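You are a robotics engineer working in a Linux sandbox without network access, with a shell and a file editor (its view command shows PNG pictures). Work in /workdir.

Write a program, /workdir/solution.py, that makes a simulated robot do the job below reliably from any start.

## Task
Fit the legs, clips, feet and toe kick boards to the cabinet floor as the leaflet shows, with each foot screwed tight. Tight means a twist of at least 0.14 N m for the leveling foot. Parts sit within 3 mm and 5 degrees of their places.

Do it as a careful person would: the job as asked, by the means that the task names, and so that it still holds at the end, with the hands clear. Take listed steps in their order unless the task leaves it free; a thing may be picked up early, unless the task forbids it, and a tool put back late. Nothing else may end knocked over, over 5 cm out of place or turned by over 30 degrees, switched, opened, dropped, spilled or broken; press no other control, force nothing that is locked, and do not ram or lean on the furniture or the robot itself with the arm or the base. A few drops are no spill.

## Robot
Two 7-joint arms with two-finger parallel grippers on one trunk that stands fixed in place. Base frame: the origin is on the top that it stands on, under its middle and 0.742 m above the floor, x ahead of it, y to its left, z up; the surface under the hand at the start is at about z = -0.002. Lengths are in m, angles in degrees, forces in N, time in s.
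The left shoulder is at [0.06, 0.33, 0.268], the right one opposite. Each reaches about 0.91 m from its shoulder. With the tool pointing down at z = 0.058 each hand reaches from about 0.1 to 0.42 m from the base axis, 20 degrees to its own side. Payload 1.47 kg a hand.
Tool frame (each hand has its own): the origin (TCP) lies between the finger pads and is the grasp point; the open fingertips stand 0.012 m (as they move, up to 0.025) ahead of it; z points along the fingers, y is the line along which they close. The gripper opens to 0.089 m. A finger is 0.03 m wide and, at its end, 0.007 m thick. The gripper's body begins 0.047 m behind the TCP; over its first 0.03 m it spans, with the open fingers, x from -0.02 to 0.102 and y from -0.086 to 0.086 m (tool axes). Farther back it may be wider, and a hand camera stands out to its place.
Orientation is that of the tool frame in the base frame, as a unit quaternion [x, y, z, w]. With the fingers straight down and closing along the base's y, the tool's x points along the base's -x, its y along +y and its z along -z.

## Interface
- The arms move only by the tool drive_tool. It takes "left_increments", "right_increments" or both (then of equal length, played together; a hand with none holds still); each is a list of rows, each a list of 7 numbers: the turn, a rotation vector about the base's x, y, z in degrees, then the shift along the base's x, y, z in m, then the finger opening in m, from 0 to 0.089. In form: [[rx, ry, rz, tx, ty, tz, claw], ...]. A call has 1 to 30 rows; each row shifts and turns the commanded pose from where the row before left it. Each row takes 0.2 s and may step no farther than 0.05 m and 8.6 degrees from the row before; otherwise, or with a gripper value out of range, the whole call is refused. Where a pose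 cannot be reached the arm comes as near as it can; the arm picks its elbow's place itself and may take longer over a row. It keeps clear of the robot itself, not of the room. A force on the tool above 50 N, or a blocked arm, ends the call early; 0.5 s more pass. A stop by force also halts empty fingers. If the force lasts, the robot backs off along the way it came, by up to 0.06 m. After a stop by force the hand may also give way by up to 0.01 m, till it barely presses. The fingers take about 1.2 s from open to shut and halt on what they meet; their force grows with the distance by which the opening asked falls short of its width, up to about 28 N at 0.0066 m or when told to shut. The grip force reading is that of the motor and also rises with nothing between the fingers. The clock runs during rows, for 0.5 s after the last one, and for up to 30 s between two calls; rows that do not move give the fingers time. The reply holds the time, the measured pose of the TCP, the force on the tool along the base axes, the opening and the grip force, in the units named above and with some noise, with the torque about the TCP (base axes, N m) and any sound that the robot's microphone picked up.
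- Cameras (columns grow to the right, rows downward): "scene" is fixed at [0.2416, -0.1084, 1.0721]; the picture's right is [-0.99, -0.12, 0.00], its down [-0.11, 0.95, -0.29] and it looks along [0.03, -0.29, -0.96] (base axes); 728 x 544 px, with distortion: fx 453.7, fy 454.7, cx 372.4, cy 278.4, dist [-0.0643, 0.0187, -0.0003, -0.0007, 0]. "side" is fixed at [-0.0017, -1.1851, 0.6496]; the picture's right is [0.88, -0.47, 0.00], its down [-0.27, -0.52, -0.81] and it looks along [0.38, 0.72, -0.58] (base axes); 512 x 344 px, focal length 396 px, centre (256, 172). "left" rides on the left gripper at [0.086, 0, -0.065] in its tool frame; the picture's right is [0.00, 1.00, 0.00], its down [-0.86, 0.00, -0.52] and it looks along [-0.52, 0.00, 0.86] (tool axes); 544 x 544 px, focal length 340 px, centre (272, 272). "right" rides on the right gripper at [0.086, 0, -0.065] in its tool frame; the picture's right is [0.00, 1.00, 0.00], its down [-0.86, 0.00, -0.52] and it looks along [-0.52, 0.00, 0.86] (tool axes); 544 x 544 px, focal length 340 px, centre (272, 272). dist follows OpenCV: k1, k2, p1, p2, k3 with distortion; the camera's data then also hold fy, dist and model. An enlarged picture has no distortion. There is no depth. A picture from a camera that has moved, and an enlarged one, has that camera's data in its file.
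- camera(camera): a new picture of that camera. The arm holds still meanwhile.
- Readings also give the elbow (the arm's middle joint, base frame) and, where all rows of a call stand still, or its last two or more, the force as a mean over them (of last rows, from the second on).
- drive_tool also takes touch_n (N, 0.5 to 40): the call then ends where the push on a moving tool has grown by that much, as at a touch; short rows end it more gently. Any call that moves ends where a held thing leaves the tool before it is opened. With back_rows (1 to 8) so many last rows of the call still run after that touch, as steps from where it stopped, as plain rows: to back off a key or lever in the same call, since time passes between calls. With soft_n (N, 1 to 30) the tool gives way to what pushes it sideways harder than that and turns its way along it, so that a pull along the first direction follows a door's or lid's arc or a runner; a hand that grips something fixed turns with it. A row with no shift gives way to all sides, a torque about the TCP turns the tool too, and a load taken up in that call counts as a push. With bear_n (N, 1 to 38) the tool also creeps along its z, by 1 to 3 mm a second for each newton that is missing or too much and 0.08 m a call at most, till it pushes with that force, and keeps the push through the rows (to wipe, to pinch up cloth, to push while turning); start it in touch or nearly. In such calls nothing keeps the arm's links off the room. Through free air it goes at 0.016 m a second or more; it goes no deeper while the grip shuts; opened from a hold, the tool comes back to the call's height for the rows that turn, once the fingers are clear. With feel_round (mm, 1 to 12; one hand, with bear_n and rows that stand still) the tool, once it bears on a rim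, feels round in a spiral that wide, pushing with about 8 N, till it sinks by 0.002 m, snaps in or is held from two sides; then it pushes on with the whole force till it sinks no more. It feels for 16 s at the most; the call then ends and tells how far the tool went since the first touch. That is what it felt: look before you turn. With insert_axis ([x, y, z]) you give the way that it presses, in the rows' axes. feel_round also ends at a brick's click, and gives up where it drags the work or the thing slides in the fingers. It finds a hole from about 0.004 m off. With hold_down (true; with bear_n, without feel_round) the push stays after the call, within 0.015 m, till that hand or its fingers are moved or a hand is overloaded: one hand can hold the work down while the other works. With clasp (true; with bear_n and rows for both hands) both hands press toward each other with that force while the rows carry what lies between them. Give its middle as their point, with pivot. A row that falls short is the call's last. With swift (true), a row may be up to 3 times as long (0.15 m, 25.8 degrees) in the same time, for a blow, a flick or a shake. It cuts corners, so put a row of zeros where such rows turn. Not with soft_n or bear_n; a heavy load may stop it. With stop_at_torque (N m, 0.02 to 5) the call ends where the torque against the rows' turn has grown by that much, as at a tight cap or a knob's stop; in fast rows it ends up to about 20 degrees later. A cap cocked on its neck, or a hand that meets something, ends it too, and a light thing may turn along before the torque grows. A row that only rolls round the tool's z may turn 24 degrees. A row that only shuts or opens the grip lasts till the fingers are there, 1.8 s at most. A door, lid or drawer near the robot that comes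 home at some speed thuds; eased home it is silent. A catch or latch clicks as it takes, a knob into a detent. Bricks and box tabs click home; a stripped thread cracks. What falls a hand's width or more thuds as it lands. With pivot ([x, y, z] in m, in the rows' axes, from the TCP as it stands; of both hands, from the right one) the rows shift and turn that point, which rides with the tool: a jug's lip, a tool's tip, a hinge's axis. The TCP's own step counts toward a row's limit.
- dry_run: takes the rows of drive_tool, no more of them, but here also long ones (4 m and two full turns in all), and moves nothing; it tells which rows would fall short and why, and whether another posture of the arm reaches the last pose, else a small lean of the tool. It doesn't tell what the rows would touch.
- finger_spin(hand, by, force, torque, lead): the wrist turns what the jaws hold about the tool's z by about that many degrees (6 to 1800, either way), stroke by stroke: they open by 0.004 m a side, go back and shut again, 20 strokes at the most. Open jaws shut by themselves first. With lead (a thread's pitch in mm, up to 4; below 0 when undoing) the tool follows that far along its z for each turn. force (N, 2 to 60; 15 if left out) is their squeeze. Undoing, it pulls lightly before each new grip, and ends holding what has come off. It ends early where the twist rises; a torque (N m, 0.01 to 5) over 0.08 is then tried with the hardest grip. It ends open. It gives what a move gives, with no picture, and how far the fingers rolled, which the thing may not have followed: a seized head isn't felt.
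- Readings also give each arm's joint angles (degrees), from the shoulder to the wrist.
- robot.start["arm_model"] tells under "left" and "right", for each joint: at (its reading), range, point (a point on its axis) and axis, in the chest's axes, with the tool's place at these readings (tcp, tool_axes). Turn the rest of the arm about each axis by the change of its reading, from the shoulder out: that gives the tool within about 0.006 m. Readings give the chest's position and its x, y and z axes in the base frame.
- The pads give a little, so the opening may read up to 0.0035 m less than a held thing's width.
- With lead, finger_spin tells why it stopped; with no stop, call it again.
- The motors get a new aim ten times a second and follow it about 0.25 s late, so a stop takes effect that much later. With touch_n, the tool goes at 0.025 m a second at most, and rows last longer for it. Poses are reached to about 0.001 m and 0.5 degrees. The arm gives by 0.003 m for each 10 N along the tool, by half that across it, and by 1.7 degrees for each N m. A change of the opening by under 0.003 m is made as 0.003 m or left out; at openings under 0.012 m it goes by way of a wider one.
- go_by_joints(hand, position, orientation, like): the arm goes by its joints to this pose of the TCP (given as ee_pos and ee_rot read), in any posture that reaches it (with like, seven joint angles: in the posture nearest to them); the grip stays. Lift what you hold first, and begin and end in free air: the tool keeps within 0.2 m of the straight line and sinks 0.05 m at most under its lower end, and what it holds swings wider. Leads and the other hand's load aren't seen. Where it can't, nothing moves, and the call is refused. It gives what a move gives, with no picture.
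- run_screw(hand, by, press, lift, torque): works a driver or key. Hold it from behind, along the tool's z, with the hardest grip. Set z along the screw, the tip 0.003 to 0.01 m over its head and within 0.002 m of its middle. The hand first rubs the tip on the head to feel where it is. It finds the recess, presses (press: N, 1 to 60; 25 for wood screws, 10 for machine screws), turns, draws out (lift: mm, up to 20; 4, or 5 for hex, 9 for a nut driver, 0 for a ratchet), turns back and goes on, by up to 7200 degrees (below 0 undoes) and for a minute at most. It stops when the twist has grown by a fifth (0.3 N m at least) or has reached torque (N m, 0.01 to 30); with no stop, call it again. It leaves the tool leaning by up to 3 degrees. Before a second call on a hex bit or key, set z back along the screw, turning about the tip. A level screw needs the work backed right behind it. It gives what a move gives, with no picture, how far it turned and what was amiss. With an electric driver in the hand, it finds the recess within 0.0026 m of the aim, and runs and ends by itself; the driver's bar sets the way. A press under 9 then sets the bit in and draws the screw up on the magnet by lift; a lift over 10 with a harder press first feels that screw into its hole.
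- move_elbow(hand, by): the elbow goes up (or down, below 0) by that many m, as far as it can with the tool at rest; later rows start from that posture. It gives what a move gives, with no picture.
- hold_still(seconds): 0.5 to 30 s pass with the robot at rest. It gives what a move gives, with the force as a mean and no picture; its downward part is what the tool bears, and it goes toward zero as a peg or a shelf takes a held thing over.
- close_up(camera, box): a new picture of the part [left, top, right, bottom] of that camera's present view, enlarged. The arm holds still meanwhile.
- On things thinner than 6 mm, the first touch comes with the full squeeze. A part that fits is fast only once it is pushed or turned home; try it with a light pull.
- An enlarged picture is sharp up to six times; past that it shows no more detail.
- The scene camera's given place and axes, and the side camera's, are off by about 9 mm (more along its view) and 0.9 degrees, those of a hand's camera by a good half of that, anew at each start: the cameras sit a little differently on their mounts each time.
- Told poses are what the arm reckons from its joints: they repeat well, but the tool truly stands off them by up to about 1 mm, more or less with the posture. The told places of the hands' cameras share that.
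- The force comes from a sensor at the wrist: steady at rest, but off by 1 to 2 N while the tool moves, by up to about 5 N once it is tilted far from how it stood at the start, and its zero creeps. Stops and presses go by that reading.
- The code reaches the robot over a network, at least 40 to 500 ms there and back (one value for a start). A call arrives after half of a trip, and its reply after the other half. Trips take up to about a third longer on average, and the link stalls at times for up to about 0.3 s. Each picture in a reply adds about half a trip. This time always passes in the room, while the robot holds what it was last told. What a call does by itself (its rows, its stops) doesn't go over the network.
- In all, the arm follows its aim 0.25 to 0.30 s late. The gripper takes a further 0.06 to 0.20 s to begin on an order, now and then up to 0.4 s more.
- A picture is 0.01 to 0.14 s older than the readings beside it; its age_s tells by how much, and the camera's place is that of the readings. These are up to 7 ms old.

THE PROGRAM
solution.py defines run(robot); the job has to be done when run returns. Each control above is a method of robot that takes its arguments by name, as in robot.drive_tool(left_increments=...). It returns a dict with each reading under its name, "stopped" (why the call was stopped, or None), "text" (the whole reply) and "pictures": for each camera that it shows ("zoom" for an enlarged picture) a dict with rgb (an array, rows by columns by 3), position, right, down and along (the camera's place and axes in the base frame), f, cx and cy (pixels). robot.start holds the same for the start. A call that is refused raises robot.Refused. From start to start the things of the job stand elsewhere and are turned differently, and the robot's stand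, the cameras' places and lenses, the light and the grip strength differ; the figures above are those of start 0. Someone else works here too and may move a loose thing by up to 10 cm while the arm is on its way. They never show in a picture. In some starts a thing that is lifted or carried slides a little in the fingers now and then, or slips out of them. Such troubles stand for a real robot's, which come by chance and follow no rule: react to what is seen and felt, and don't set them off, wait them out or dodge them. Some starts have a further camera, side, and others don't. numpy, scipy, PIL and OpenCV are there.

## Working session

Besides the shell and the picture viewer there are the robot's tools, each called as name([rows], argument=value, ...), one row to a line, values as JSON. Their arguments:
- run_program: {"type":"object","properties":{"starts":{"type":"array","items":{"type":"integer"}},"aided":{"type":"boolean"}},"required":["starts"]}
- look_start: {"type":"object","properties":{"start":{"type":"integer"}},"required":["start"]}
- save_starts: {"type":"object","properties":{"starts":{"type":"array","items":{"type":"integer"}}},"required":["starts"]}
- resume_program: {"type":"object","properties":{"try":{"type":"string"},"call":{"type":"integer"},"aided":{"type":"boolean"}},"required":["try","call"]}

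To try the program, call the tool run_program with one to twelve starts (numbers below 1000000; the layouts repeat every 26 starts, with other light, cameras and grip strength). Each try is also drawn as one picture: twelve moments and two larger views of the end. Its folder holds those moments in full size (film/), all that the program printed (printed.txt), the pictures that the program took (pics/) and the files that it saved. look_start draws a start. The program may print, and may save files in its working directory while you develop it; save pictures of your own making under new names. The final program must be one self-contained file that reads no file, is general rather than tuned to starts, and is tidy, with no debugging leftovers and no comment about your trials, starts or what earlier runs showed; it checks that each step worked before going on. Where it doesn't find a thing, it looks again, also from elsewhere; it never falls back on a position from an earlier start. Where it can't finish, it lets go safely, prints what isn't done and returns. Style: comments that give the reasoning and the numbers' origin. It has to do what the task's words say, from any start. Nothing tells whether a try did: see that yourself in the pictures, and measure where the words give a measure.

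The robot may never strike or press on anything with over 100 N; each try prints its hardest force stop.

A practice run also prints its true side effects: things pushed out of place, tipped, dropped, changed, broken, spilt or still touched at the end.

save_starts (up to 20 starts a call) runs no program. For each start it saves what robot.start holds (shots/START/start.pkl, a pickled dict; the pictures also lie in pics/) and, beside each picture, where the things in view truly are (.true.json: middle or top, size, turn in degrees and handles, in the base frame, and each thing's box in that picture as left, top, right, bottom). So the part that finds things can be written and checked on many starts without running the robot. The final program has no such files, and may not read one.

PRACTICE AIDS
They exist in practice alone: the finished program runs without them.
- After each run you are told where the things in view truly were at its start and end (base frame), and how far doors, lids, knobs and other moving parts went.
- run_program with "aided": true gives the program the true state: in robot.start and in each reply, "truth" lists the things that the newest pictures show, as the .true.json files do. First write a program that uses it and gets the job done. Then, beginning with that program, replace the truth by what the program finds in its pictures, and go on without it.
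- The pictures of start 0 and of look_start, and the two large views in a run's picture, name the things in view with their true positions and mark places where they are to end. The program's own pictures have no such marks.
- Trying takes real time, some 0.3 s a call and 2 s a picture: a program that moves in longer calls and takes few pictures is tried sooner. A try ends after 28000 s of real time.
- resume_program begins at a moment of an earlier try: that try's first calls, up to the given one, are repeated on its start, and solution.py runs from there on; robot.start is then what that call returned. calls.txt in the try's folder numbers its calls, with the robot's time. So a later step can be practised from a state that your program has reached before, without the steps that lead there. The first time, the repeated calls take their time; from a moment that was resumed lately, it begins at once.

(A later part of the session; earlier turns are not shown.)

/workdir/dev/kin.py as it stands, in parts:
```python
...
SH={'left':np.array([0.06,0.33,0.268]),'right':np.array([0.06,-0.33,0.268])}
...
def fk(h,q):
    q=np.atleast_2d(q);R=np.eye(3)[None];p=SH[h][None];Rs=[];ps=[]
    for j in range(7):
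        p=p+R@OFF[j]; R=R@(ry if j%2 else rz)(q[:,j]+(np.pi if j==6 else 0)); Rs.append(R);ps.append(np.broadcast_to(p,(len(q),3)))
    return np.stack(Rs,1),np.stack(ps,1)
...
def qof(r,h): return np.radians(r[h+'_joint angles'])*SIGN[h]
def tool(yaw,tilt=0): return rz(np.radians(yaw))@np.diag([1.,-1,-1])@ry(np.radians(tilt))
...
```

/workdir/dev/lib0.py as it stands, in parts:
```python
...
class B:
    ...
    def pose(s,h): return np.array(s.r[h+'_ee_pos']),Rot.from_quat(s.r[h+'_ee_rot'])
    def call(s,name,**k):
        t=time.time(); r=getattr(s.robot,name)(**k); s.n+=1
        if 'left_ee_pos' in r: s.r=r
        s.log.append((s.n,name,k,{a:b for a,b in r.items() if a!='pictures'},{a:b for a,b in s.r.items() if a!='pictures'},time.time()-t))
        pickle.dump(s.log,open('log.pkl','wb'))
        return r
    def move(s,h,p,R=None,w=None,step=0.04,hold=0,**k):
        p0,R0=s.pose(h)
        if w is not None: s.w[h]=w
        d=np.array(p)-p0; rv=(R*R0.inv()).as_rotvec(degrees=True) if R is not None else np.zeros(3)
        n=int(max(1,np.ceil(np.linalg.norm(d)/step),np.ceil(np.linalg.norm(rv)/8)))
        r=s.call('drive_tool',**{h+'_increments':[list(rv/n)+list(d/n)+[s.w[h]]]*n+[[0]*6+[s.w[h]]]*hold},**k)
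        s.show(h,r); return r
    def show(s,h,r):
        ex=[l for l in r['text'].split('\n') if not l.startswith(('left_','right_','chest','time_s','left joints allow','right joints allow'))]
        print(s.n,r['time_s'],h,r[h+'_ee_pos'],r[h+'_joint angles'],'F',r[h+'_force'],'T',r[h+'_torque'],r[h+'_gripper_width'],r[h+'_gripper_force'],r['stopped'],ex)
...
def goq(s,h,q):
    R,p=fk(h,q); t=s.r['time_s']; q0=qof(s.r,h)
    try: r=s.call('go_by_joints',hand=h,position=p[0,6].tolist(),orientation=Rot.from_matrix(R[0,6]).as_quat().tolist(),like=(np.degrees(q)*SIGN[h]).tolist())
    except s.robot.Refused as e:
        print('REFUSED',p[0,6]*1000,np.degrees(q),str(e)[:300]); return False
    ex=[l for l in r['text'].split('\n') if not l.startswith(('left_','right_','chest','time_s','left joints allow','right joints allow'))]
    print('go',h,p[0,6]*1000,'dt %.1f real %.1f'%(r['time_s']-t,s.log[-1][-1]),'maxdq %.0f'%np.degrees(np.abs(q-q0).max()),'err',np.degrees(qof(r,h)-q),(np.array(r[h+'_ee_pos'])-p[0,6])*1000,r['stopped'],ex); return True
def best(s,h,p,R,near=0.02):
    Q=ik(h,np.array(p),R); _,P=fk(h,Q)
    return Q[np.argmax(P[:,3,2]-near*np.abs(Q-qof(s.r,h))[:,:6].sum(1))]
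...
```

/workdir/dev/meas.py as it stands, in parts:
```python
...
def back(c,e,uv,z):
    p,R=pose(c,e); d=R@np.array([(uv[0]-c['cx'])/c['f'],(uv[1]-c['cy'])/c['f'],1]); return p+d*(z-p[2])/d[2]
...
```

```bash
cd /workdir; d=$(ls -d runs/* | tail -1); echo $d; ls $d/pics/*.png | xargs -n1 basename | tr '\n' ' '; cut -c1-330 $d/printed.txt | tr -s ' ' 
```

```text
runs/005_start0
000_left.png 000_right.png 000_scene.png 000_side.png 048_left.png 049_scene.png 050_side.png 052_left.png 053_scene.png 054_side.png 056_left.png 057_scene.png 058_side.png 060_left.png 061_scene.png 062_side.png 064_left.png 065_scene.png 066_side.png 068_left.png 069_scene.png 070_side.png 072_left.png 073_scene.png 074_side.png 077_left.png 078_scene.png 079_side.png 082_left.png 083_scene.png 084_side.png 086_left.png 087_scene.png 088_side.png 090_left.png 091_scene.png 092_side.png 094_left.png 095_scene.png 096_side.png 098_left.png 103_right.png go left [350. 250. 350.] dt 3.8 real 3.3 maxdq 151 err [-0.4 -0.1 0.4 0.1 0.1 -0.1 -0.2] [ 0.1 0.5 -0.3] None []
2 5.2 right [0.0685, -0.7303, 0.3445] [-87.5, -15.1, -1.1, 113.5, -0.3, 81.7, 91.5] F [0.0, -0.1, 0.0] T [0.02, 0.0, 0.0] 0.0549 0.0 None []
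go right [ 60. -630. 70.] dt 2.6 real 2.6 maxdq 92 err [ 2.7 -0.1 -3. 0.3 -1.4 -0.5 1. ] [ 0.4 0.3 -0.6] None []
go right [ 60. -550. 70.] dt 1.2 real 1.1 maxdq 21 err [ 1. -0.1 -1.6 0.1 -1.5 -0. 1. ] [-0.6 0.5 0. ] None []
go right [ 60. -530. 70.] dt 4.2 real 3.8 maxdq 174 err [ 4.5 -0.7 -3.5 0.2 -1.8 -0. 2.6] [ 0.5 -0.1 0.3] None []
go right [ 60. -510. 70.] dt 1.0 real 1.1 maxdq 9 err [ 9.9 -1.8 -7.7 0.5 -4.5 -0.4 6.2] [0.3 0.3 0. ] None []
go right [ 60. -490. 70.] dt 0.9 real 0.8 maxdq 5 err [ 4.5 -1.2 -2.9 0.5 -2.7 -0.3 4.2] [ 0.3 -0.1 -0.2] None []
go right [ 60. -470. 70.] dt 0.9 real 0.8 maxdq 6 err [ 3.3 -1.2 -1.7 0.6 -2.3 -0.3 3.7] [ 0.1 -0.1 -0. ] None []
go right [ 60. -460. 70.] dt 0.9 real 0.8 maxdq 2 err [ 4.6 -1.6 -2.4 0.7 -3.1 -0.7 5.1] [ 0.3 0.1 -0.2] None []
REFUSED [ 60. -450. 70.] [ -41. -28.6 -32.9 169.9 154.7 -37.4 -140. ] it found no way there; nothing moved
REFUSED [ 60. -440. 70.] [ -43.3 -30.6 -29.9 171.7 155.7 -38. -140. ] it found no way there; nothing moved
REFUSED [ 60. -430. 70.] [ -45.3 -32.9 -27.1 173.5 156.8 -38.8 -140. ] it found no way there; nothing moved
REFUSED [ 60. -420. 70.] [ -46.9 -35.3 -24.5 175.2 158. -39.7 -140. ] it found no way there; nothing moved
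go right [ 60. -630. 70.] dt 4.3 real 3.3 maxdq 168 err [-0.2 0.3 -0. 0. 0.6 -0.3 -0.6] [-0.7 -0.1 -0.7] None []
go right [ 60. -550. 70.] dt 1.2 real 1.6 maxdq 21 err [ 0.9 -0.1 -1.4 0.1 -1.2 0.1 0.8] [ 0. 0.4 -0.4] None []
go right [ 60. -530. 70.] dt 4.5 real 3.6 maxdq 189 err [-2.4 0.4 1.9 -0.1 1.1 -0. -1.5] [ 0.5 0.1 -0. ] None []
go right [ 60. -510. 70.] dt 0.9 real 1.0 maxdq 7 err [-0.1 0.1 -0.3 -0.1 0.3 0. -0.9] [-0.3 -0.1 -0.1] None []
go right [ 60. -490. 70.] dt 0.8 real 0.7 maxdq 6 err [-0.4 0.2 0.1 -0.1 0.5 0.1 -1. ] [0.1 0.2 0.1] None []
REFUSED [ 60. -470. 70.] [-59. -18.9 -23.4 164.6 166.5 -33.5 110. ] it found no way there; nothing moved
REFUSED [ 60. -460. 70.] [-61.5 -20.9 -20.6 166.5 166.9 -33.9 110. ] it found no way there; nothing moved
REFUSED [ 60. -450. 70.] [-63.6 -23.1 -18.3 168.4 167.4 -34.4 110. ] it found no way there; nothing moved
REFUSED [ 60. -440. 70.] [-65.2 -25.5 -16.3 170.2 167.9 -35. 110. ] it found no way there; nothing moved
REFUSED [ 60. -430. 70.] [-66.6 -28. -14.5 172. 168.4 -35.8 110. ] it found no way there; nothing moved
REFUSED [ 60. -420. 70.] [-67.7 -30.7 -12.9 173.9 169. -36.7 110. ] it found no way there; nothing moved
go right [ 300. -600. 300.] dt 2.7 real 2.1 maxdq 82 err [ 3.8 -0.6 -4.6 -0.2 0.9 0. -0.9] [ 0. -0.3 0.1] None []
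go right [ 340. -530. 160.] dt 2.2 real 1.9 maxdq 74 err [ 0.4 -0.3 -0.6 0.1 0.4 0.2 -0.5] [-0. 0.1 -0.1] None []
go right [ 340. -530. 125.] dt 1.0 real 1.1 maxdq 6 err [-3. 1.2 4. 0.1 -2.1 -0.4 2.3] [ 0.3 0.4 -0.5] None []
go right [ 340. -530. 117.] dt 0.9 real 0.7 maxdq 6 err [-2.4 0.8 3.1 0.1 -1.6 -0.2 1.8] [ 0.2 0.3 -0.1] None []
go right [ 340. -530. 110.] dt 0.8 real 1.0 maxdq 5 err [-3.7 0.7 4.9 -0.3 -2.2 -1.1 2.4] [0.8 0.1 4.5] None []
20 37.4 right [0.3394, -0.5297, 0.1954] [-78.4, 9.4, 47.8, 114.6, 171.8, -59.3, 63.2] F [0.2, -0.1, -0.2] T [0.02, 0.02, 0.0] 0.0549 0.0 None []
go right [ 340. -530. 200.] dt 1.3 real 1.2 maxdq 28 err [ 3.3 -0.6 -3.8 -0.1 0.9 0.2 -1.3] [ 0.2 -0.4 -0.3] None []
go right [ 340. -530. 200.] dt 1.8 real 1.8 maxdq 49 err [-2.6 0.6 3.2 0.2 -0.9 -0. 0.8] [-0.5 0.4 -0.3] None []
go right [ 200. -900. 200.] dt 4.2 real 3.5 maxdq 179 err [ 2.6 -0.4 -3.5 -0. 1.9 -0.1 -1.3] [-0.4 0.4 -0.2] None []
go right [250. 0. 200.] dt 4.0 real 3.2 maxdq 141 err [ 5.2 1.3 -4.7 -0. -2.3 0.4 2.2] [-0.3 0.1 0.4] None []
go right [250. 1. 200.] dt 0.8 real 0.6 maxdq 5 err [ 5.1 1.3 -4.7 -0.1 -2.1 0.4 2.1] [-0.3 -0. 0.2] None []
go right [ 350. -330. 300.] dt 2.0 real 1.6 maxdq 73 err [ 6.3 1.9 -4.4 -0.2 -3.1 1.1 3.6] [-0.3 -0.1 0.2] None []
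go left [300. 320. 460.] dt 1.7 real 1.9 maxdq 44 err [ 0.2 -0.2 -0.1 0.2 0.1 -0.2 -0.1] [-0.3 0.4 -0.5] None []
go right [ 433.5 -330. 270. ] dt 3.9 real 3.5 maxdq 154 err [-0.2 -0.1 0.1 0.1 0.2 0. -0.1] [-0.3 0.1 -0.2] None []
go right [ 324.1 -594.1 270. ] dt 2.1 real 1.7 maxdq 45 err [-0.5 0. 0.2 0.1 0.3 0. -0.4] [-1.1 -0.4 -0.3] None []
go right [ 60. -703.5 270. ] dt 2.0 real 1.5 maxdq 44 err [ 2.9 0.1 -2.6 -0.1 -0.8 0.2 0.7] [-0.7 0.1 0. ] None []
go right [-204.1 -594.1 270. ] dt 1.9 real 1.4 maxdq 48 err [ 4.4 0. -3.9 0. -1.5 0. 1.3] [-0.6 0.8 -0.1] None []
go right [-307.8 -394.9 270. ] dt 1.7 real 1.3 maxdq 39 err [ 5.4 0.3 -5. -0.2 -1.5 0.1 1.1] [-0.9 1.2 -0.6] None []
go right [ 266.1 -774. 463.7] dt 2.9 real 2.4 maxdq 92 err [ 2.8 0. -2.2 -0.2 -0.8 -0.9 0.1] [0.6 0.5 0.3] None []
go right [ 547.7 -288.2 463.7] dt 3.1 real 2.4 maxdq 67 err [-1.1 0.1 0.8 -0.2 0. 0.4 0. ] [ 0.2 -1.4 0.2] None []
go right [ 406.7 -675.5 463.7] dt 5.3 real 3.9 maxdq 180 err [-0.6 -0.1 0.6 0.1 0.2 -0.2 -0.4] [0.1 0.8 0. ] None []
go right [ 254. -448.3 273.7] dt 6.1 real 3.9 maxdq 260 err [ 4.2 0. -3. 0.1 -1.1 -0.2 1.9] [ 0.2 0.4 -0.7] None []
go right [ 275.4 -257.4 273.7] dt 1.9 real 1.4 maxdq 46 err [-0.1 0.2 0. -0.1 0.1 -0.1 0.1] [0.2 0.3 0.1] None []
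go right [ 364.5 -538.3 209.8] dt 4.4 real 3.3 maxdq 170 err [ 3.5 1.9 -2.9 -0.1 -2.1 0.1 1.7] [ 0.2 -0.2 0.5] None []
go right [ 469.2 -614.2 87.4] dt 2.5 real 1.8 maxdq 74 err [ 2.3 -2. -2.7 -0.1 2.6 1.2 -1.5] [-0.4 0.8 -0.3] None []
go left [350. 100. 250.] dt 2.6 real 1.9 maxdq 39 err [-0.2 -0.3 0.2 0.2 0.1 -0.2 -0.2] [-0.1 0.2 0.2] None []
go right [ 200. -600. 300.] dt 4.0 real 3.1 maxdq 168 err [ 20.5 15.8 -5.9 1.8 -15. -4.5 18.8] [-0.5 0.6 0.1] None []
go right [ 250. -250. 200.] dt 6.0 real 5.1 maxdq 186 err [ 8. 2.2 -7.4 0.3 -1.9 -1.1 3. ] [-0.4 0.8 0.7] None []
```

```bash
cd /workdir; cat > dev/ov.py <<'E'
import sys,json,pickle,glob,cv2
sys.path.insert(0,'/workdir/dev')
from kin import *
D='/workdir/runs/005_start0/'
L=[l for l in pickle.load(open(D+'log.pkl','rb')) if l[1]=='camera']
F=sorted(f for f in glob.glob(D+'pics/*.png') if '/000_' not in f)
CAPS=[(0,(0,0,-.11),(0,0,0),.048),(1,(0,.07,0),(0,.07,.11),.048),(1,(0,.07,.12),(0,0,.16),.048),(2,(0,0,.16),(0,0,.24),.045),(2,(0,0,.24),(.0525,0,.293),.045)]
CAPS=[(j,np.array(a)-([0,0,.293] if j==2 else 0),np.array(b)-([0,0,.293] if j==2 else 0),r) for j,a,b,r in CAPS]
CAPS+=[(3,(0,-.065,0),(-.0775,-.065,.06),.043),(3,(-.0775,-.065,.06),(-.0775,0,.09),.043),(3,(-.0775,0,.09),(-.0775,0,.19),.043),(4,(0,0,-.15),(0,.045,-.06),.035),(4,(0,.04,-.06),(0,.04,0),.035),(5,(0,0,0),(-.076,0,0),.04),(5,(-.076,0,-.01),(-.076,0,.13),.04)]
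def pr(c,X):
    v=(X-np.array(c['position']))@np.array([c['right'],c['down'],c['along']]).T; x,y=v[0]/v[2],v[1]/v[2]
    if 'dist' in c: r2=x*x+y*y;k=1+c['dist'][0]*r2+c['dist'][1]*r2*r2;x*=k;y*=k
    return c['cx']+c['f']*x,c['cy']+c['f']*y,v[2]
def draw(i,caps=CAPS,axes=False):
    im=cv2.imread(F[i]);c=json.load(open(F[i][:-3]+'json'));im=(255*(im/255.)**2).astype(np.uint8);im=cv2.resize(im,None,fx=2,fy=2);m=np.zeros(im.shape[:2],np.uint8)
    for h in SH:
        if h in F[i]: continue
        R,p=fk(h,qof(L[i][4],h))
        for j,a,b,r in caps:
            for t in np.linspace(0,1,8):
                u,v,z=pr(c,p[0,j]+R[0,j]@(np.array(a)*(1-t)+np.array(b)*t))
                if z>.1: cv2.circle(m,(int(2*u),int(2*v)),int(2*r*c['f']/z),1,-1); cv2.circle(im,(int(2*u),int(2*v)),2,(255,0,0),-1)
    cv2.drawContours(im,cv2.findContours(m,cv2.RETR_LIST,1)[0],-1,(0,0,255),1)
    return im
if __name__=='__main__':
    ims=[draw(i)[150:800,150:1000][::-1,::-1] for i in(0,6,9,15,21,24)]
    cv2.imwrite('/workdir/v/a.jpg',cv2.resize(np.vstack([np.hstack(ims[:3]),np.hstack(ims[3:])]),None,fx=.7,fy=.7))
    ims=[draw(1)[:,:1088],draw(36)[::-1,::-1],draw(37)[::-1,::-1]]
    cv2.imwrite('/workdir/v/b.jpg',cv2.resize(np.hstack(ims),None,fx=.55,fy=.55))
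E
python3 dev/ov.py
```

```text
(no output)
```

View /workdir/v/a.jpg

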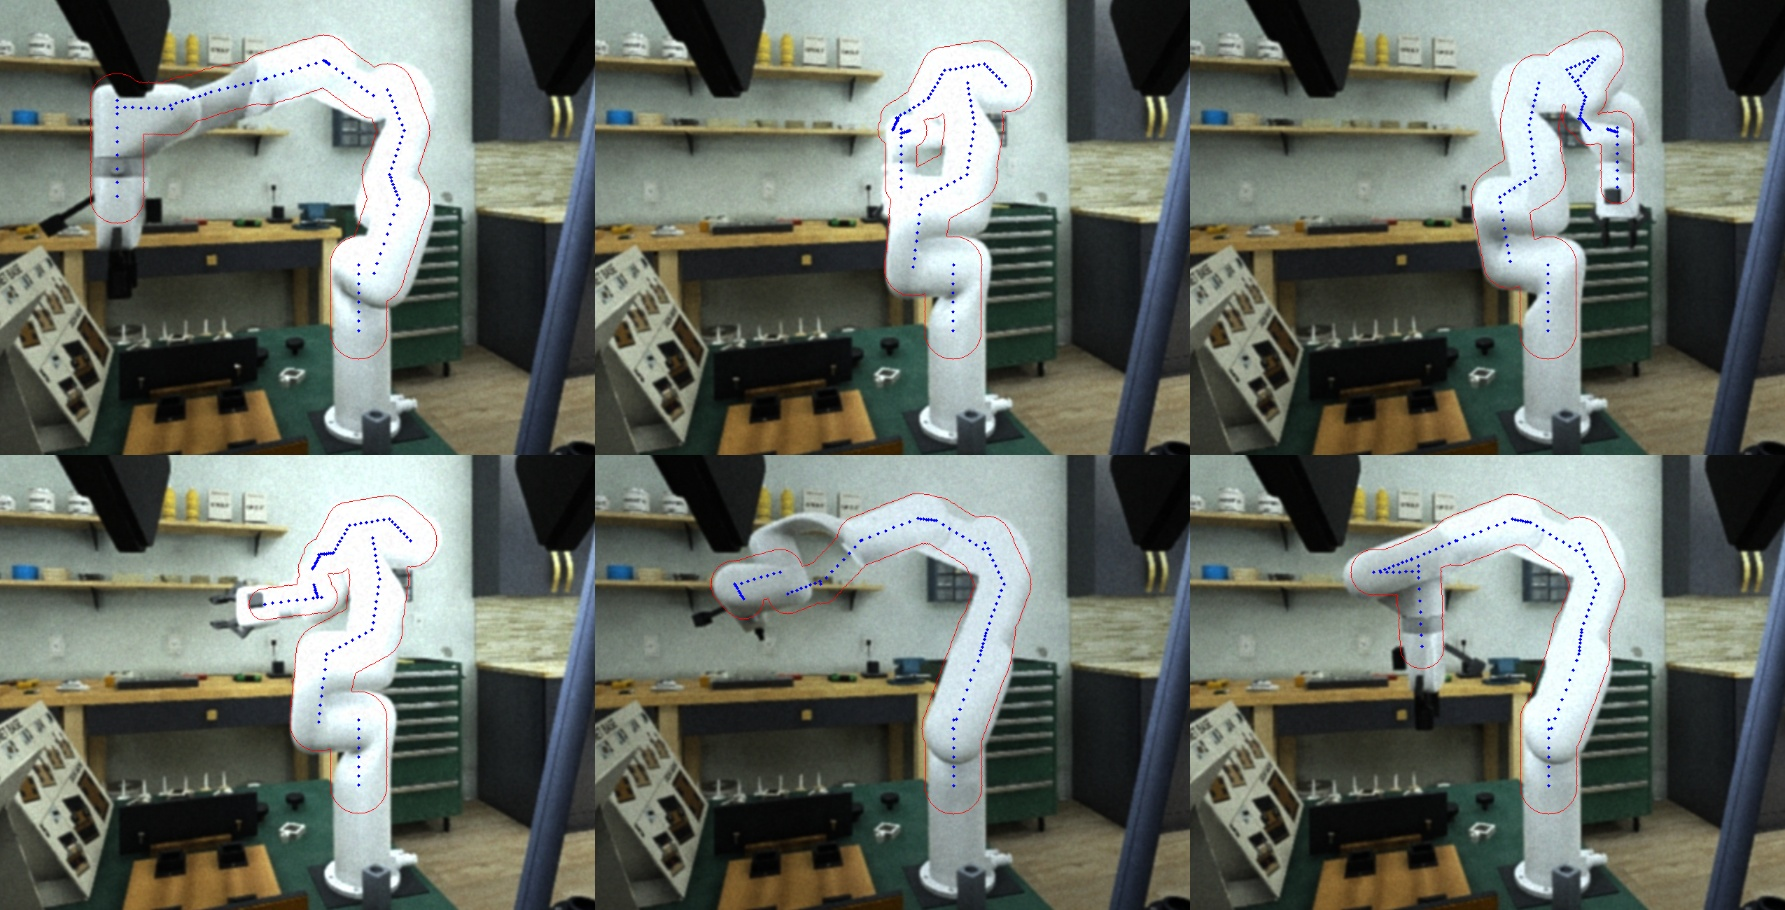

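View /workdir/v/b.jpg

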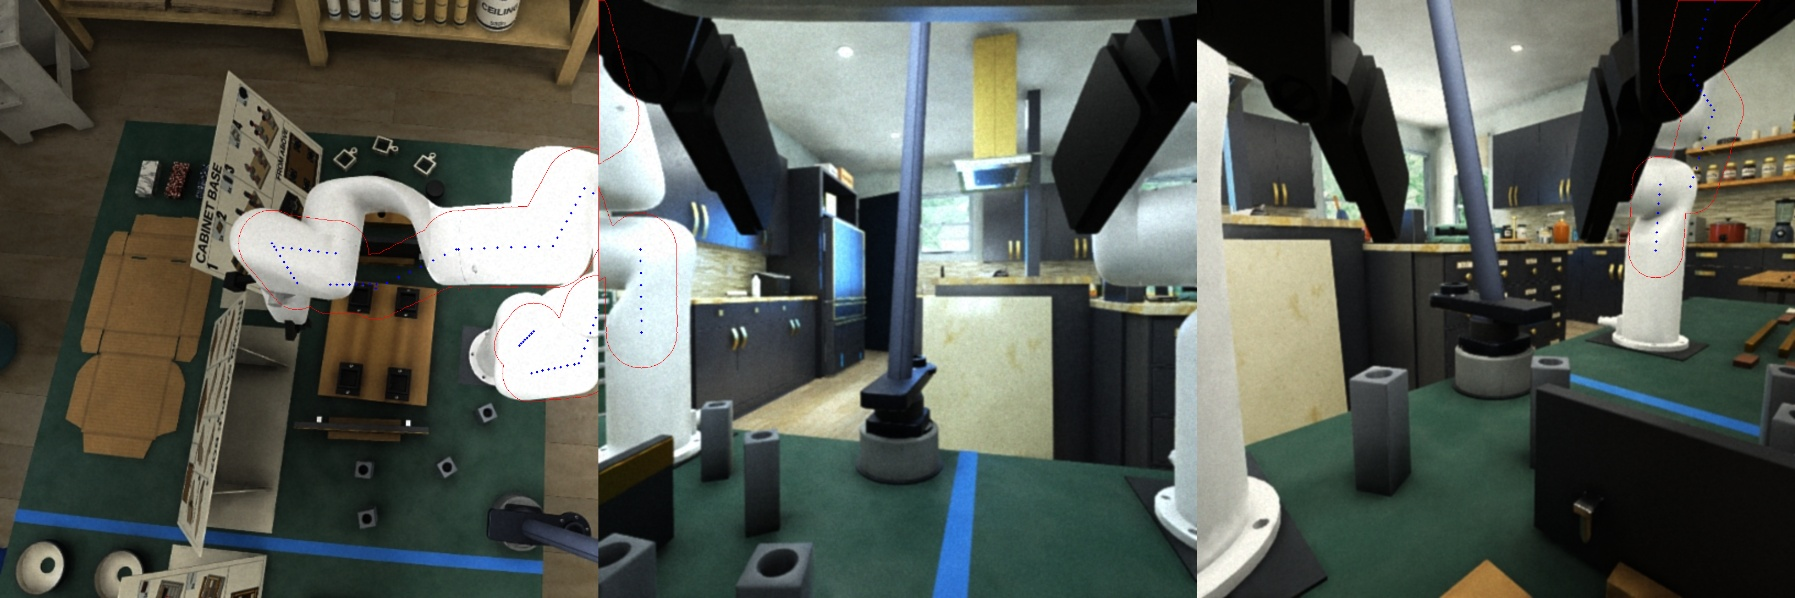

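```bash
cd /workdir; cat >> dev/lib0.py <<'E'
def dry(s,h,p,R,w):
    p0,R0=s.pose(h); rv=(Rot.from_matrix(R)*R0.inv()).as_rotvec(degrees=True); t=time.time()
    r=s.robot.dry_run(**{h+'_increments':[list(rv)+list(np.array(p)-p0)+[w]]})
    return '%.1fs '%(time.time()-t)+r['text'].replace('hand would fall short: row 1 (row 1:','').replace('(1 is at the shoulder)','')
B.dry=dry
E
cat > solution.py <<'E'
import sys; sys.path.insert(0,'/workdir/dev')
from lib0 import *
def run(robot):
    b=B(robot)
    b.goq('left',b.best('left',[0.35,0.45,0.35],tool(0)))
    h='right'
    b.move(h,b.pose(h)[0],w=0.055)
    b.goq(h,np.radians([-40,-22,-35,165,155,-38,-140]))
    for yaw,tilt in((-90,0),(-90,-20),(-90,-40),(-60,0),(-60,-30),(-30,0),(-30,-30),(0,0),(-120,0),(-120,-30),(-150,-30),(90,45)):
      for r in(0.14,0.12,0.11,0.10,0.09):
        print(yaw,tilt,r,b.dry(h,[0.06,-0.33-r,0.03],tool(yaw,tilt),0.055))
    b.goq(h,b.best(h,[0.2,-0.6,0.3],tool(-60)))
    b.goq(h,b.best(h,[0.25,-0.05,0.2],tool(0)))
    for yaw in(0,90,180):
      for z in(0.08,0.2):
        for r in(0.19,0.17,0.15,0.13,0.11,0.09,0.07):
          print('pole',yaw,z,r,b.dry(h,[r,0,z],tool(yaw),0.055))
    print('.'*2000)
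E
```

```text
(no output)
```

run_program(starts=[0])

```text
start 0: the program ran to its end; ended at 20 s after 107 calls; force stops 0; side effects: none; picture: runs/006_start0/film.png
truly, at the start (base frame, m): cabinet floor middle [0.32, -0.337, 0.018], turned -90.0 degrees; cabinet leg middle [0.086, -0.201, 0.041], turned 29.0 degrees; toe kick clip middle [0.363, -0.825, 0.005], turned -104.0 degrees; cabinet leg middle [0.314, -0.07, 0.041], turned -90.0 degrees; toe kick clip middle [0.144, -0.527, 0.005], turned 143.0 degrees; cabinet leg middle [0.297, 0.017, 0.041], turned 16.0 degrees; toe kick clip middle [0.259, -0.791, 0.005], turned -30.0 degrees; cabinet leg middle [0.156, -0.091, 0.041], turned 37.0 degrees; toe kick clip middle [0.454, -0.785, 0.005], turned -35.0 degrees; toe kick board middle [0.328, -0.154, 0.048], turned -176.0 degrees; toe kick board middle [0.339, -0.53, 0.048], turned 3.0 degrees; leveling foot middle [0.197, -0.609, 0.02], turned -153.0 degrees; leveling foot middle [0.105, -0.663, 0.016], turned 11.0 degrees; leveling foot middle [0.233, -0.709, 0.016], turned -85.0 degrees; leveling foot middle [0.366, -0.72, 0.016], turned -25.0 degrees; leaflet middle [0.588, -0.132, 0.131], turned 91.0 degrees
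truly, at the end (base frame, m): cabinet floor middle [0.32, -0.337, 0.018], turned -90.0 degrees; cabinet leg middle [0.086, -0.201, 0.041], turned 29.0 degrees; toe kick clip middle [0.363, -0.825, 0.005], turned -104.0 degrees; cabinet leg middle [0.314, -0.07, 0.041], turned -90.0 degrees; toe kick clip middle [0.144, -0.527, 0.005], turned 143.0 degrees; cabinet leg middle [0.297, 0.017, 0.041], turned 16.0 degrees; toe kick clip middle [0.259, -0.791, 0.005], turned -30.0 degrees; cabinet leg middle [0.156, -0.091, 0.041], turned 37.0 degrees; toe kick clip middle [0.454, -0.785, 0.005], turned -35.0 degrees; toe kick board middle [0.328, -0.154, 0.048], turned -176.0 degrees; toe kick board middle [0.339, -0.53, 0.048], turned 3.0 degrees; leveling foot middle [0.197, -0.609, 0.02], turned -153.0 degrees; leveling foot middle [0.105, -0.663, 0.016], turned 11.0 degrees; leveling foot middle [0.233, -0.709, 0.016], turned -85.0 degrees; leveling foot middle [0.366, -0.72, 0.016], turned -25.0 degrees; board stand middle [0.327, -0.147, 0.007], turned 4.0 degrees
)
pole 180 0.2 0.11 0.3s right  joint 6, 7 at its end ; short by 0.032 m and 40.0 degrees; another posture of the arm reaches the last pose)
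pole 180 0.2 0.09 0.3s right  joint 6, 7 at its end ; short by 0.033 m and 37.0 degrees; another posture of the arm reaches the last pose)
pole 180 0.2 0.07 0.3s right  joint 6, 7 at its end ; short by 0.033 m and 33.0 degrees; no clear posture reaches the last pose from here; it does with the tool turned by [-11.0, 11.0, 0.0] degrees about the base axes)
................................................................................................................................................................................................................................................................................................................................................................................................................................................................................................................................................................................................................................................................................................................................................................................................................................................................................................................................................................................................................................................................................................................................................................................................................................................................................................................................................................................................................................................................................................................................................................................................................................................................................................................................................................................................................................................................................................................................................................................................................................................................................
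```

```bash
cd /workdir; d=$(ls -d runs/* | tail -1); echo $d; cut -c1-260 $d/printed.txt | tr -s ' ' | sed 's/right//; s/ m and /,/; s/ degrees//; s/the last pose//; s/posture/P/;s/would//g' 
```

```text
runs/006_start0
go left [350. 450. 350.] dt 3.0 real 2.0 maxdq 111 err [-2. -0.3 1.5 0.1 0.8 0. -0.8] [-0.6 0.4 0.1] None []
2 4.4  [0.0684, -0.7303, 0.3445] [-87.5, -15.1, -1.1, 113.4, -0.3, 81.7, 91.5] F [0.1, 0.0, 0.0] T [0.0, 0.01, 0.0] 0.0549 0.1 None []
go  [ 51.3 -470. 74.9] dt 5.2 real 3.3 maxdq 232 err [ 4.5 -1.6 -2.8 0.7 -2.6 -0.7 4.3] [ 0.4 0.8 -0.4] None []
-90 0 0.14 0.3s every row is in reach
-90 0 0.12 0.1s every row is in reach
-90 0 0.11 0.1s  the arm  meet the robot's body; short by 0.017,1.0; no clear P reaches  from here; it does with the tool turned by [11.0, 11.0, 0.0] degrees about the base axes)
-90 0 0.1 0.1s  the arm  meet the robot's body; short by 0.029,2.0; no clear P reaches  from here; it does with the tool turned by [15.0, 0.0, 0.0] degrees about the base axes)
-90 0 0.09 0.1s  the arm  meet the robot's body; short by 0.039,2.0; no clear P reaches  from here; it does with the tool turned by [21.0, 21.0, 0.0] degrees about the base axes)
-90 -20 0.14 0.1s every row is in reach
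-90 -20 0.12 0.1s every row is in reach
-90 -20 0.11 0.1s every row is in reach
-90 -20 0.1 0.1s every row is in reach
-90 -20 0.09 0.1s every row is in reach
-90 -40 0.14 0.1s every row is in reach
-90 -40 0.12 0.1s every row is in reach
-90 -40 0.11 0.1s every row is in reach
-90 -40 0.1 0.1s every row is in reach
-90 -40 0.09 0.1s every row is in reach
-60 0 0.14 0.1s every row is in reach
-60 0 0.12 0.1s every row is in reach
-60 0 0.11 0.1s  the arm  meet the robot's body; short by 0.018,11.0; no clear P reaches  from here; it does with the tool turned by [8.0, -13.0, 0.0] degrees about the base axes)
-60 0 0.1 0.1s  the arm  meet the robot's body; short by 0.031,17.0; no clear P reaches  from here; it does with the tool turned by [8.0, -13.0, 0.0] degrees about the base axes)
-60 0 0.09 0.1s  the arm  meet the robot's body; short by 0.042,20.0; no clear P reaches  from here)
-60 -30 0.14 0.1s every row is in reach
-60 -30 0.12 0.1s every row is in reach
-60 -30 0.11 0.1s every row is in reach
-60 -30 0.1 0.1s every row is in reach
-60 -30 0.09 0.1s  the arm  meet the robot's body; short by 0.009,6.0; no clear P reaches  from here)
-30 0 0.14 0.1s every row is in reach
-30 0 0.12 0.1s  the arm  meet the robot's body; short by 0.008,10.0; no clear P reaches  from here; it does with the tool turned by [13.0, -7.0, 0.0] degrees about the base axes)
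-30 0 0.11 0.1s  the arm  meet the robot's body; short by 0.013,15.0; no clear P reaches  from here; it does with the tool turned by [26.0, -15.0, 0.0] degrees about the base axes)
-30 0 0.1 0.1s  the arm  meet the robot's body; short by 0.018,19.0; no clear P reaches  from here)
-30 0 0.09 0.1s  the arm  meet the robot's body; short by 0.036,33.0; no clear P reaches  from here)
-30 -30 0.14 0.1s every row is in reach
-30 -30 0.12 0.1s every row is in reach
-30 -30 0.11 0.1s every row is in reach
-30 -30 0.1 0.2s  the arm  meet the robot's body; short by 0.007,8.0; no clear P reaches  from here)
-30 -30 0.09 0.2s  the arm  meet the robot's body; short by 0.018,18.0; no clear P reaches  from here)
0 0 0.14 0.2s  the arm  meet the robot's body; short by 0.008,16.0; no clear P reaches  from here; it does with the tool turned by [15.0, 0.0, 0.0] degrees about the base axes)
0 0 0.12 0.2s  the arm  meet the robot's body; short by 0.018,33.0; no clear P reaches  from here; it does with the tool turned by [30.0, 0.0, 0.0] degrees about the base axes)
0 0 0.11 0.2s  the arm  meet the robot's body; short by 0.022,38.0; no clear P reaches  from here; it does with the tool turned by [30.0, 0.0, 0.0] degrees about the base axes)
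0 0 0.1 0.2s  the arm  meet the robot's body; short by 0.027,41.0; no clear P reaches  from here)
0 0 0.09 0.2s  the arm  meet the robot's body; short by 0.032,44.0; no clear P reaches  from here)
-120 0 0.14 0.1s every row is in reach
-120 0 0.12 0.1s every row is in reach
-120 0 0.11 0.1s  the arm  meet the robot's body; short by 0.019,10.0; no clear P reaches  from here; it does with the tool turned by [7.0, 13.0, 0.0] degrees about the base axes)
-120 0 0.1 0.1s  the arm  meet the robot's body; short by 0.03,14.0; no clear P reaches  from here; it does with the tool turned by [14.0, 4.0, 0.0] degrees about the base axes)
-120 0 0.09 0.1s  the arm  meet the robot's body; short by 0.04,17.0; no clear P reaches  from here)
-120 -30 0.14 0.1s every row is in reach
-120 -30 0.12 0.1s every row is in reach
-120 -30 0.11 0.1s every row is in reach
-120 -30 0.1 0.1s every row is in reach
-120 -30 0.09 0.2s  the arm  meet the robot's body; short by 0.007,4.0; no clear P reaches  from here)
-150 -30 0.14 0.1s every row is in reach
-150 -30 0.12 0.1s every row is in reach
-150 -30 0.11 0.2s every row is in reach
-150 -30 0.1 0.2s  the arm  meet the robot's body; short by 0.008,8.0; no clear P reaches  from here)
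-150 -30 0.09 0.2s  the arm  meet the robot's body; short by 0.016,15.0; no clear P reaches  from here)
90 45 0.14 0.1s every row is in reach
90 45 0.12 0.1s every row is in reach
90 45 0.11 0.1s every row is in reach
90 45 0.1 0.1s every row is in reach
90 45 0.09 0.3s  the arm  meet the robot's body; short by 0.024,64.0; another P of the arm reaches )
go  [ 200. -600. 300.] dt 4.8 real 1.4 maxdq 55 err [ 2.8 -1. -1.6 0. -1.1 -0.2 1.4] [0.7 0.3 0. ] None []
go  [250. -50. 200.] dt 3.1 real 2.3 maxdq 119 err [ 0.1 0.4 0.2 -0. -0.4 -0.1 0.2] [-0.1 0.3 -0.6] None []
pole 0 0.08 0.19 0.3s every row is in reach
pole 0 0.08 0.17 0.1s every row is in reach
pole 0 0.08 0.15 0.1s every row is in reach
pole 0 0.08 0.13 0.1s every row is in reach
pole 0 0.08 0.11 0.1s every row is in reach
pole 0 0.08 0.09 0.1s every row is in reach
pole 0 0.08 0.07 0.1s every row is in reach
pole 0 0.2 0.19 0.1s every row is in reach
pole 0 0.2 0.17 0.1s every row is in reach
pole 0 0.2 0.15 0.1s every row is in reach
pole 0 0.2 0.13 0.1s every row is in reach
pole 0 0.2 0.11 0.1s every row is in reach
pole 0 0.2 0.09 0.1s every row is in reach
pole 0 0.2 0.07 0.1s every row is in reach
pole 90 0.08 0.19 0.1s every row is in reach
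pole 90 0.08 0.17 0.1s every row is in reach
pole 90 0.08 0.15 0.1s every row is in reach
pole 90 0.08 0.13 0.1s every row is in reach
pole 90 0.08 0.11 0.1s every row is in reach
pole 90 0.08 0.09 0.1s every row is in reach
pole 90 0.08 0.07 0.2s  the arm  meet the robot's body; short by 0.017,7.0; no clear P reaches  from here)
pole 90 0.2 0.19 0.1s every row is in reach
pole 90 0.2 0.17 0.1s every row is in reach
pole 90 0.2 0.15 0.1s every row is in reach
pole 90 0.2 0.13 0.1s every row is in reach
pole 90 0.2 0.11 0.1s every row is in reach
pole 90 0.2 0.09 0.1s every row is in reach
pole 90 0.2 0.07 0.1s every row is in reach
pole 180 0.08 0.19 0.2s  joint 6, 7 at its end ; short by 0.038,49.0; another P of the arm reaches )
pole 180 0.08 0.17 0.3s  joint 6, 7 at its end ; short by 0.036,44.0; another P of the arm reaches )
pole 180 0.08 0.15 0.3s  joint 6, 7 at its end ; short by 0.037,41.0; another P of the arm reaches )
pole 180 0.08 0.13 0.3s  joint 6, 7 at its end ; short by 0.035,37.0; another P of the arm reaches )
pole 180 0.08 0.11 0.3s  joint 6, 7 at its end ; short by 0.035,34.0; another P of the arm reaches )
pole 180 0.08 0.09 0.3s  joint 6, 7 at its end ; short by 0.034,30.0; no clear P reaches  from here; it does with the tool turned by [-11.0, 11.0, 0.0] degrees about the base axes)
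pole 180 0.08 0.07 0.3s  joint 6, 7 at its end ; short by 0.031,26.0; no clear P reaches  from here; it does with the tool turned by [-30.0, 0.0, 0.0] degrees about the base axes)
pole 180 0.2 0.19 0.3s  joint 6, 7 at its end ; short by 0.022,54.0; another P of the arm reaches )
pole 180 0.2 0.17 0.3s  joint 6, 7 at its end ; short by 0.026,51.0; another P of the arm reaches )
pole 180 0.2 0.15 0.3s  joint 6, 7 at its end ; short by 0.028,48.0; another P of the arm reaches )
pole 180 0.2 0.13 0.3s  joint 6, 7 at its end ; short by 0.03,44.0; another P of the arm reaches )
pole 180 0.2 0.11 0.3s  joint 6, 7 at its end ; short by 0.032,40.0; another P of the arm reaches )
pole 180 0.2 0.09 0.3s  joint 6, 7 at its end ; short by 0.033,37.0; another P of the arm reaches )
pole 180 0.2 0.07 0.3s  joint 6, 7 at its end ; short by 0.033,33.0; no clear P reaches  from here; it does with the tool turned by [-11.0, 11.0, 0.0] degrees about the base axes)
....................................................................................................................................................................................................................................................................
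```

```bash
cd /workdir
cat > solution.py <<'E'
import sys; sys.path.insert(0,'/workdir/dev')
from lib0 import *
def run(robot):
    b=B(robot); h='right'; Z=-0.002
    b.goq('left',b.best('left',[0.35,0.45,0.35],tool(0)))
    def rel(d,w=None,n=None,hold=0,rot=(0,0,0),**k):
        if w is not None: b.w[h]=w
        d=np.array(d,float); n=n or int(max(1,np.ceil(np.linalg.norm(d)/0.025)))
        r=b.call('drive_tool',right_increments=[list(np.array(rot)/n)+list(d/n)+[b.w[h]]]*n+[[0]*6+[b.w[h]]]*hold,**k); b.show(h,r); return r
    def pic(name=None):
        r=b.call('close_up',camera=h,box=[122,90,422,390])
        for t in r['truth']:
            if name and t['name'] in (name,'cabinet floor') and np.linalg.norm(np.array(t['centre'][:2])-b.pose(h)[0][:2])<(0.03 if t['name']==name else 1): print('   TRUTH',t['name'],t['centre'],t['yaw'],t['tilt'],t['foot_top_z'])
    def over(x,y,z,yaw): b.goq(h,b.best(h,[x,y,z],tool(yaw),0.05)); b.move(h,[x,y,z],Rot.from_matrix(tool(yaw)),hold=1)
    def pick(x,y,z,yaw,w0):
        rel([0,0,0],w0); over(x,y,0.2,yaw); rel([0,0,z-0.2],hold=1); pic(); rel([0,0,0],0.0,hold=1); rel([0,0,0.23-z]); pic()
    for (x,y,yaw),sy in(((0.314,-0.07,0),-0.427),((0.297,0.017,16),-0.247)):
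        pick(x,y,Z+0.074,yaw,0.05)
        over(0.3723,sy,0.23,0); rel([0,0,Z+0.119-0.23],hold=1); pic()
        rel([0,0,-0.03],n=15,touch_n=6); pic('cabinet leg')
        rel([0,0,-0.012],n=10,touch_n=25); pic('cabinet leg')
        rel([0,0,0.012],n=10,touch_n=30);pic('cabinet leg')
        rel([0,0,-0.012],n=10,touch_n=6)
        rel([0,0,0],0.05); rel([0,0,0.05]); pic('cabinet leg'); rel([0,0,0.06])
    for (x,y,yaw),sy,e in(((0.259,-0.791,-30),-0.427,0),((0.363,-0.825,-104),-0.247,0.002)):
        a=np.radians(yaw+90)
        pick(x+0.0104*np.cos(a),y+0.0104*np.sin(a),Z+0.026,yaw-90,0.056)
        over(0.3723+e,sy,0.2,0); rel([0,0,Z+0.137-0.2],hold=1); pic()
        rel([0,0,-0.012],n=8,touch_n=3); pic('toe kick clip')
        rel([0,0,0],n=3,bear_n=8,feel_round=3); pic('toe kick clip')
        rel([0,0,-0.08],n=20,touch_n=8); pic('toe kick clip')
        rel([0,0,-0.008],n=8,touch_n=20); pic('toe kick clip')
        rel([0,0,0.005])
        rel([0,0,0],0.056); rel([0,0,0.09]); pic('toe kick clip'); rel([0,0,0.05])
    for (x,y),sy,m in(((0.233,-0.709),-0.427,0),((0.366,-0.72),-0.247,1)):
        pick(x,y,Z+0.047,0,0.06)
        over(0.3723,sy,0.2,150*m); rel([0,0,Z+0.158-0.2],hold=1); pic()
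        rel([0,0,-0.03],n=15,touch_n=4); pic('leveling foot')
        if m==0:
            for i in range(3):
                r=b.call('finger_spin',hand=h,by=720,force=25,torque=0.18,lead=4); b.show(h,r); pic('leveling foot')
        else:
            for i in range(5):
                r=rel([0,0,0],n=14,rot=(0,0,-280),bear_n=3,stop_at_torque=0.17,hold=2); pic('leveling foot')
                if r['stopped']: break
                rel([0,0,0],0.052); rel([0,0,0],n=14,rot=(0,0,280)); rel([0,0,0],0.0,hold=1)
        rel([0,0,0],0.06); rel([0,0,0.07]); pic('leveling foot')
    # the left board has its pins towards -y: turn it by -94 so that they face -x
    pick(0.3275,-0.1466,0.093-0.005,4,0.04)
    over(0.4213,-0.337,0.23,-90); rel([0,0,Z+0.125-0.23],hold=1); b.call('camera',camera=h)
    rel([0,0,-0.03],n=15,touch_n=6); b.call('camera',camera=h); pic('toe kick board')
    rel([0,0,-0.012],n=10,touch_n=25); pic('toe kick board')
    rel([0,0,0.007]); rel([0,0,0],0.03); rel([0,0,0.08]); pic('toe kick board');b.call('camera',camera=h)
    print(' '*2000)
E
```

```text
(no output)
```

run_program(starts=[0], aided=true)

```text
start 0: the program ran to its end; ended at 263 s after 181 calls; force stops 0; side effects: none; picture: runs/007_start0/film.png
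truly, at the start (base frame, m): cabinet floor middle [0.32, -0.337, 0.018], turned -90.0 degrees; cabinet leg middle [0.086, -0.201, 0.041], turned 29.0 degrees; toe kick clip middle [0.363, -0.825, 0.005], turned -104.0 degrees; cabinet leg middle [0.314, -0.07, 0.041], turned -90.0 degrees; toe kick clip middle [0.144, -0.527, 0.005], turned 143.0 degrees; cabinet leg middle [0.297, 0.017, 0.041], turned 16.0 degrees; toe kick clip middle [0.259, -0.791, 0.005], turned -30.0 degrees; cabinet leg middle [0.156, -0.091, 0.041], turned 37.0 degrees; toe kick clip middle [0.454, -0.785, 0.005], turned -35.0 degrees; toe kick board middle [0.328, -0.154, 0.048], turned -176.0 degrees; toe kick board middle [0.339, -0.53, 0.048], turned 3.0 degrees; leveling foot middle [0.197, -0.609, 0.02], turned -153.0 degrees; leveling foot middle [0.105, -0.663, 0.016], turned 11.0 degrees; leveling foot middle [0.233, -0.709, 0.016], turned -85.0 degrees; leveling foot middle [0.366, -0.72, 0.016], turned -25.0 degrees; leaflet middle [0.588, -0.132, 0.131], turned 91.0 degrees
truly, at the end (base frame, m): cabinet floor middle [0.321, -0.337, 0.018], turned -90.0 degrees; cabinet leg middle [0.086, -0.201, 0.041], turned 29.0 degrees; toe kick clip middle [0.39, -0.247, 0.096], turned 90.0 degrees; cabinet leg middle [0.376, -0.427, 0.062], turned -90.0 degrees; toe kick clip middle [0.144, -0.527, 0.005], turned 143.0 degrees; cabinet leg middle [0.377, -0.247, 0.063], turned 0.0 degrees; toe kick clip middle [0.39, -0.427, 0.099], turned 90.0 degrees; cabinet leg middle [0.156, -0.091, 0.041], turned 37.0 degrees; toe kick clip middle [0.454, -0.785, 0.005], turned -35.0 degrees; toe kick board middle [0.427, -0.337, 0.103], turned 90.0 degrees; toe kick board middle [0.339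, -0.53, 0.048], turned 3.0 degrees; leveling foot middle [0.197, -0.609, 0.02], turned -153.0 degrees; leveling foot middle [0.105, -0.663, 0.016], turned 11.0 degrees; leveling foot middle [0.253, -0.725, 0.02], turned -130.0 degrees; leveling foot middle [0.38, -0.247, 0.104], turned -3.0 degrees; leaflet middle [0.588, -0.132, 0.131], turned 91.0 degrees
.1, 89.5] F [-2.8, 0.1, 7.8] T [-0.02, 0.38, 0.0] 0.012 28.1 None []
178 261.1 right [0.4293, -0.3367, 0.134] [2.4, -11.0, -3.5, 145.4, -0.9, 45.8, 89.6] F [1.0, -0.2, 0.3] T [0.04, 0.03, -0.02] 0.0297 0.5 None []
179 262.5 right [0.4296, -0.3368, 0.2102] [2.1, -18.4, -2.9, 138.7, -1.0, 59.4, 89.7] F [0.0, -0.1, -0.4] T [0.02, 0.01, 0.0] 0.0297 0.1 None []
   TRUTH cabinet floor [0.321, -0.337, 0.018] -90.0 0 [-0.002, 0.037]
   TRUTH toe kick board [0.427, -0.337, 0.103] 90.0 28 [0.056, 0.151]
```

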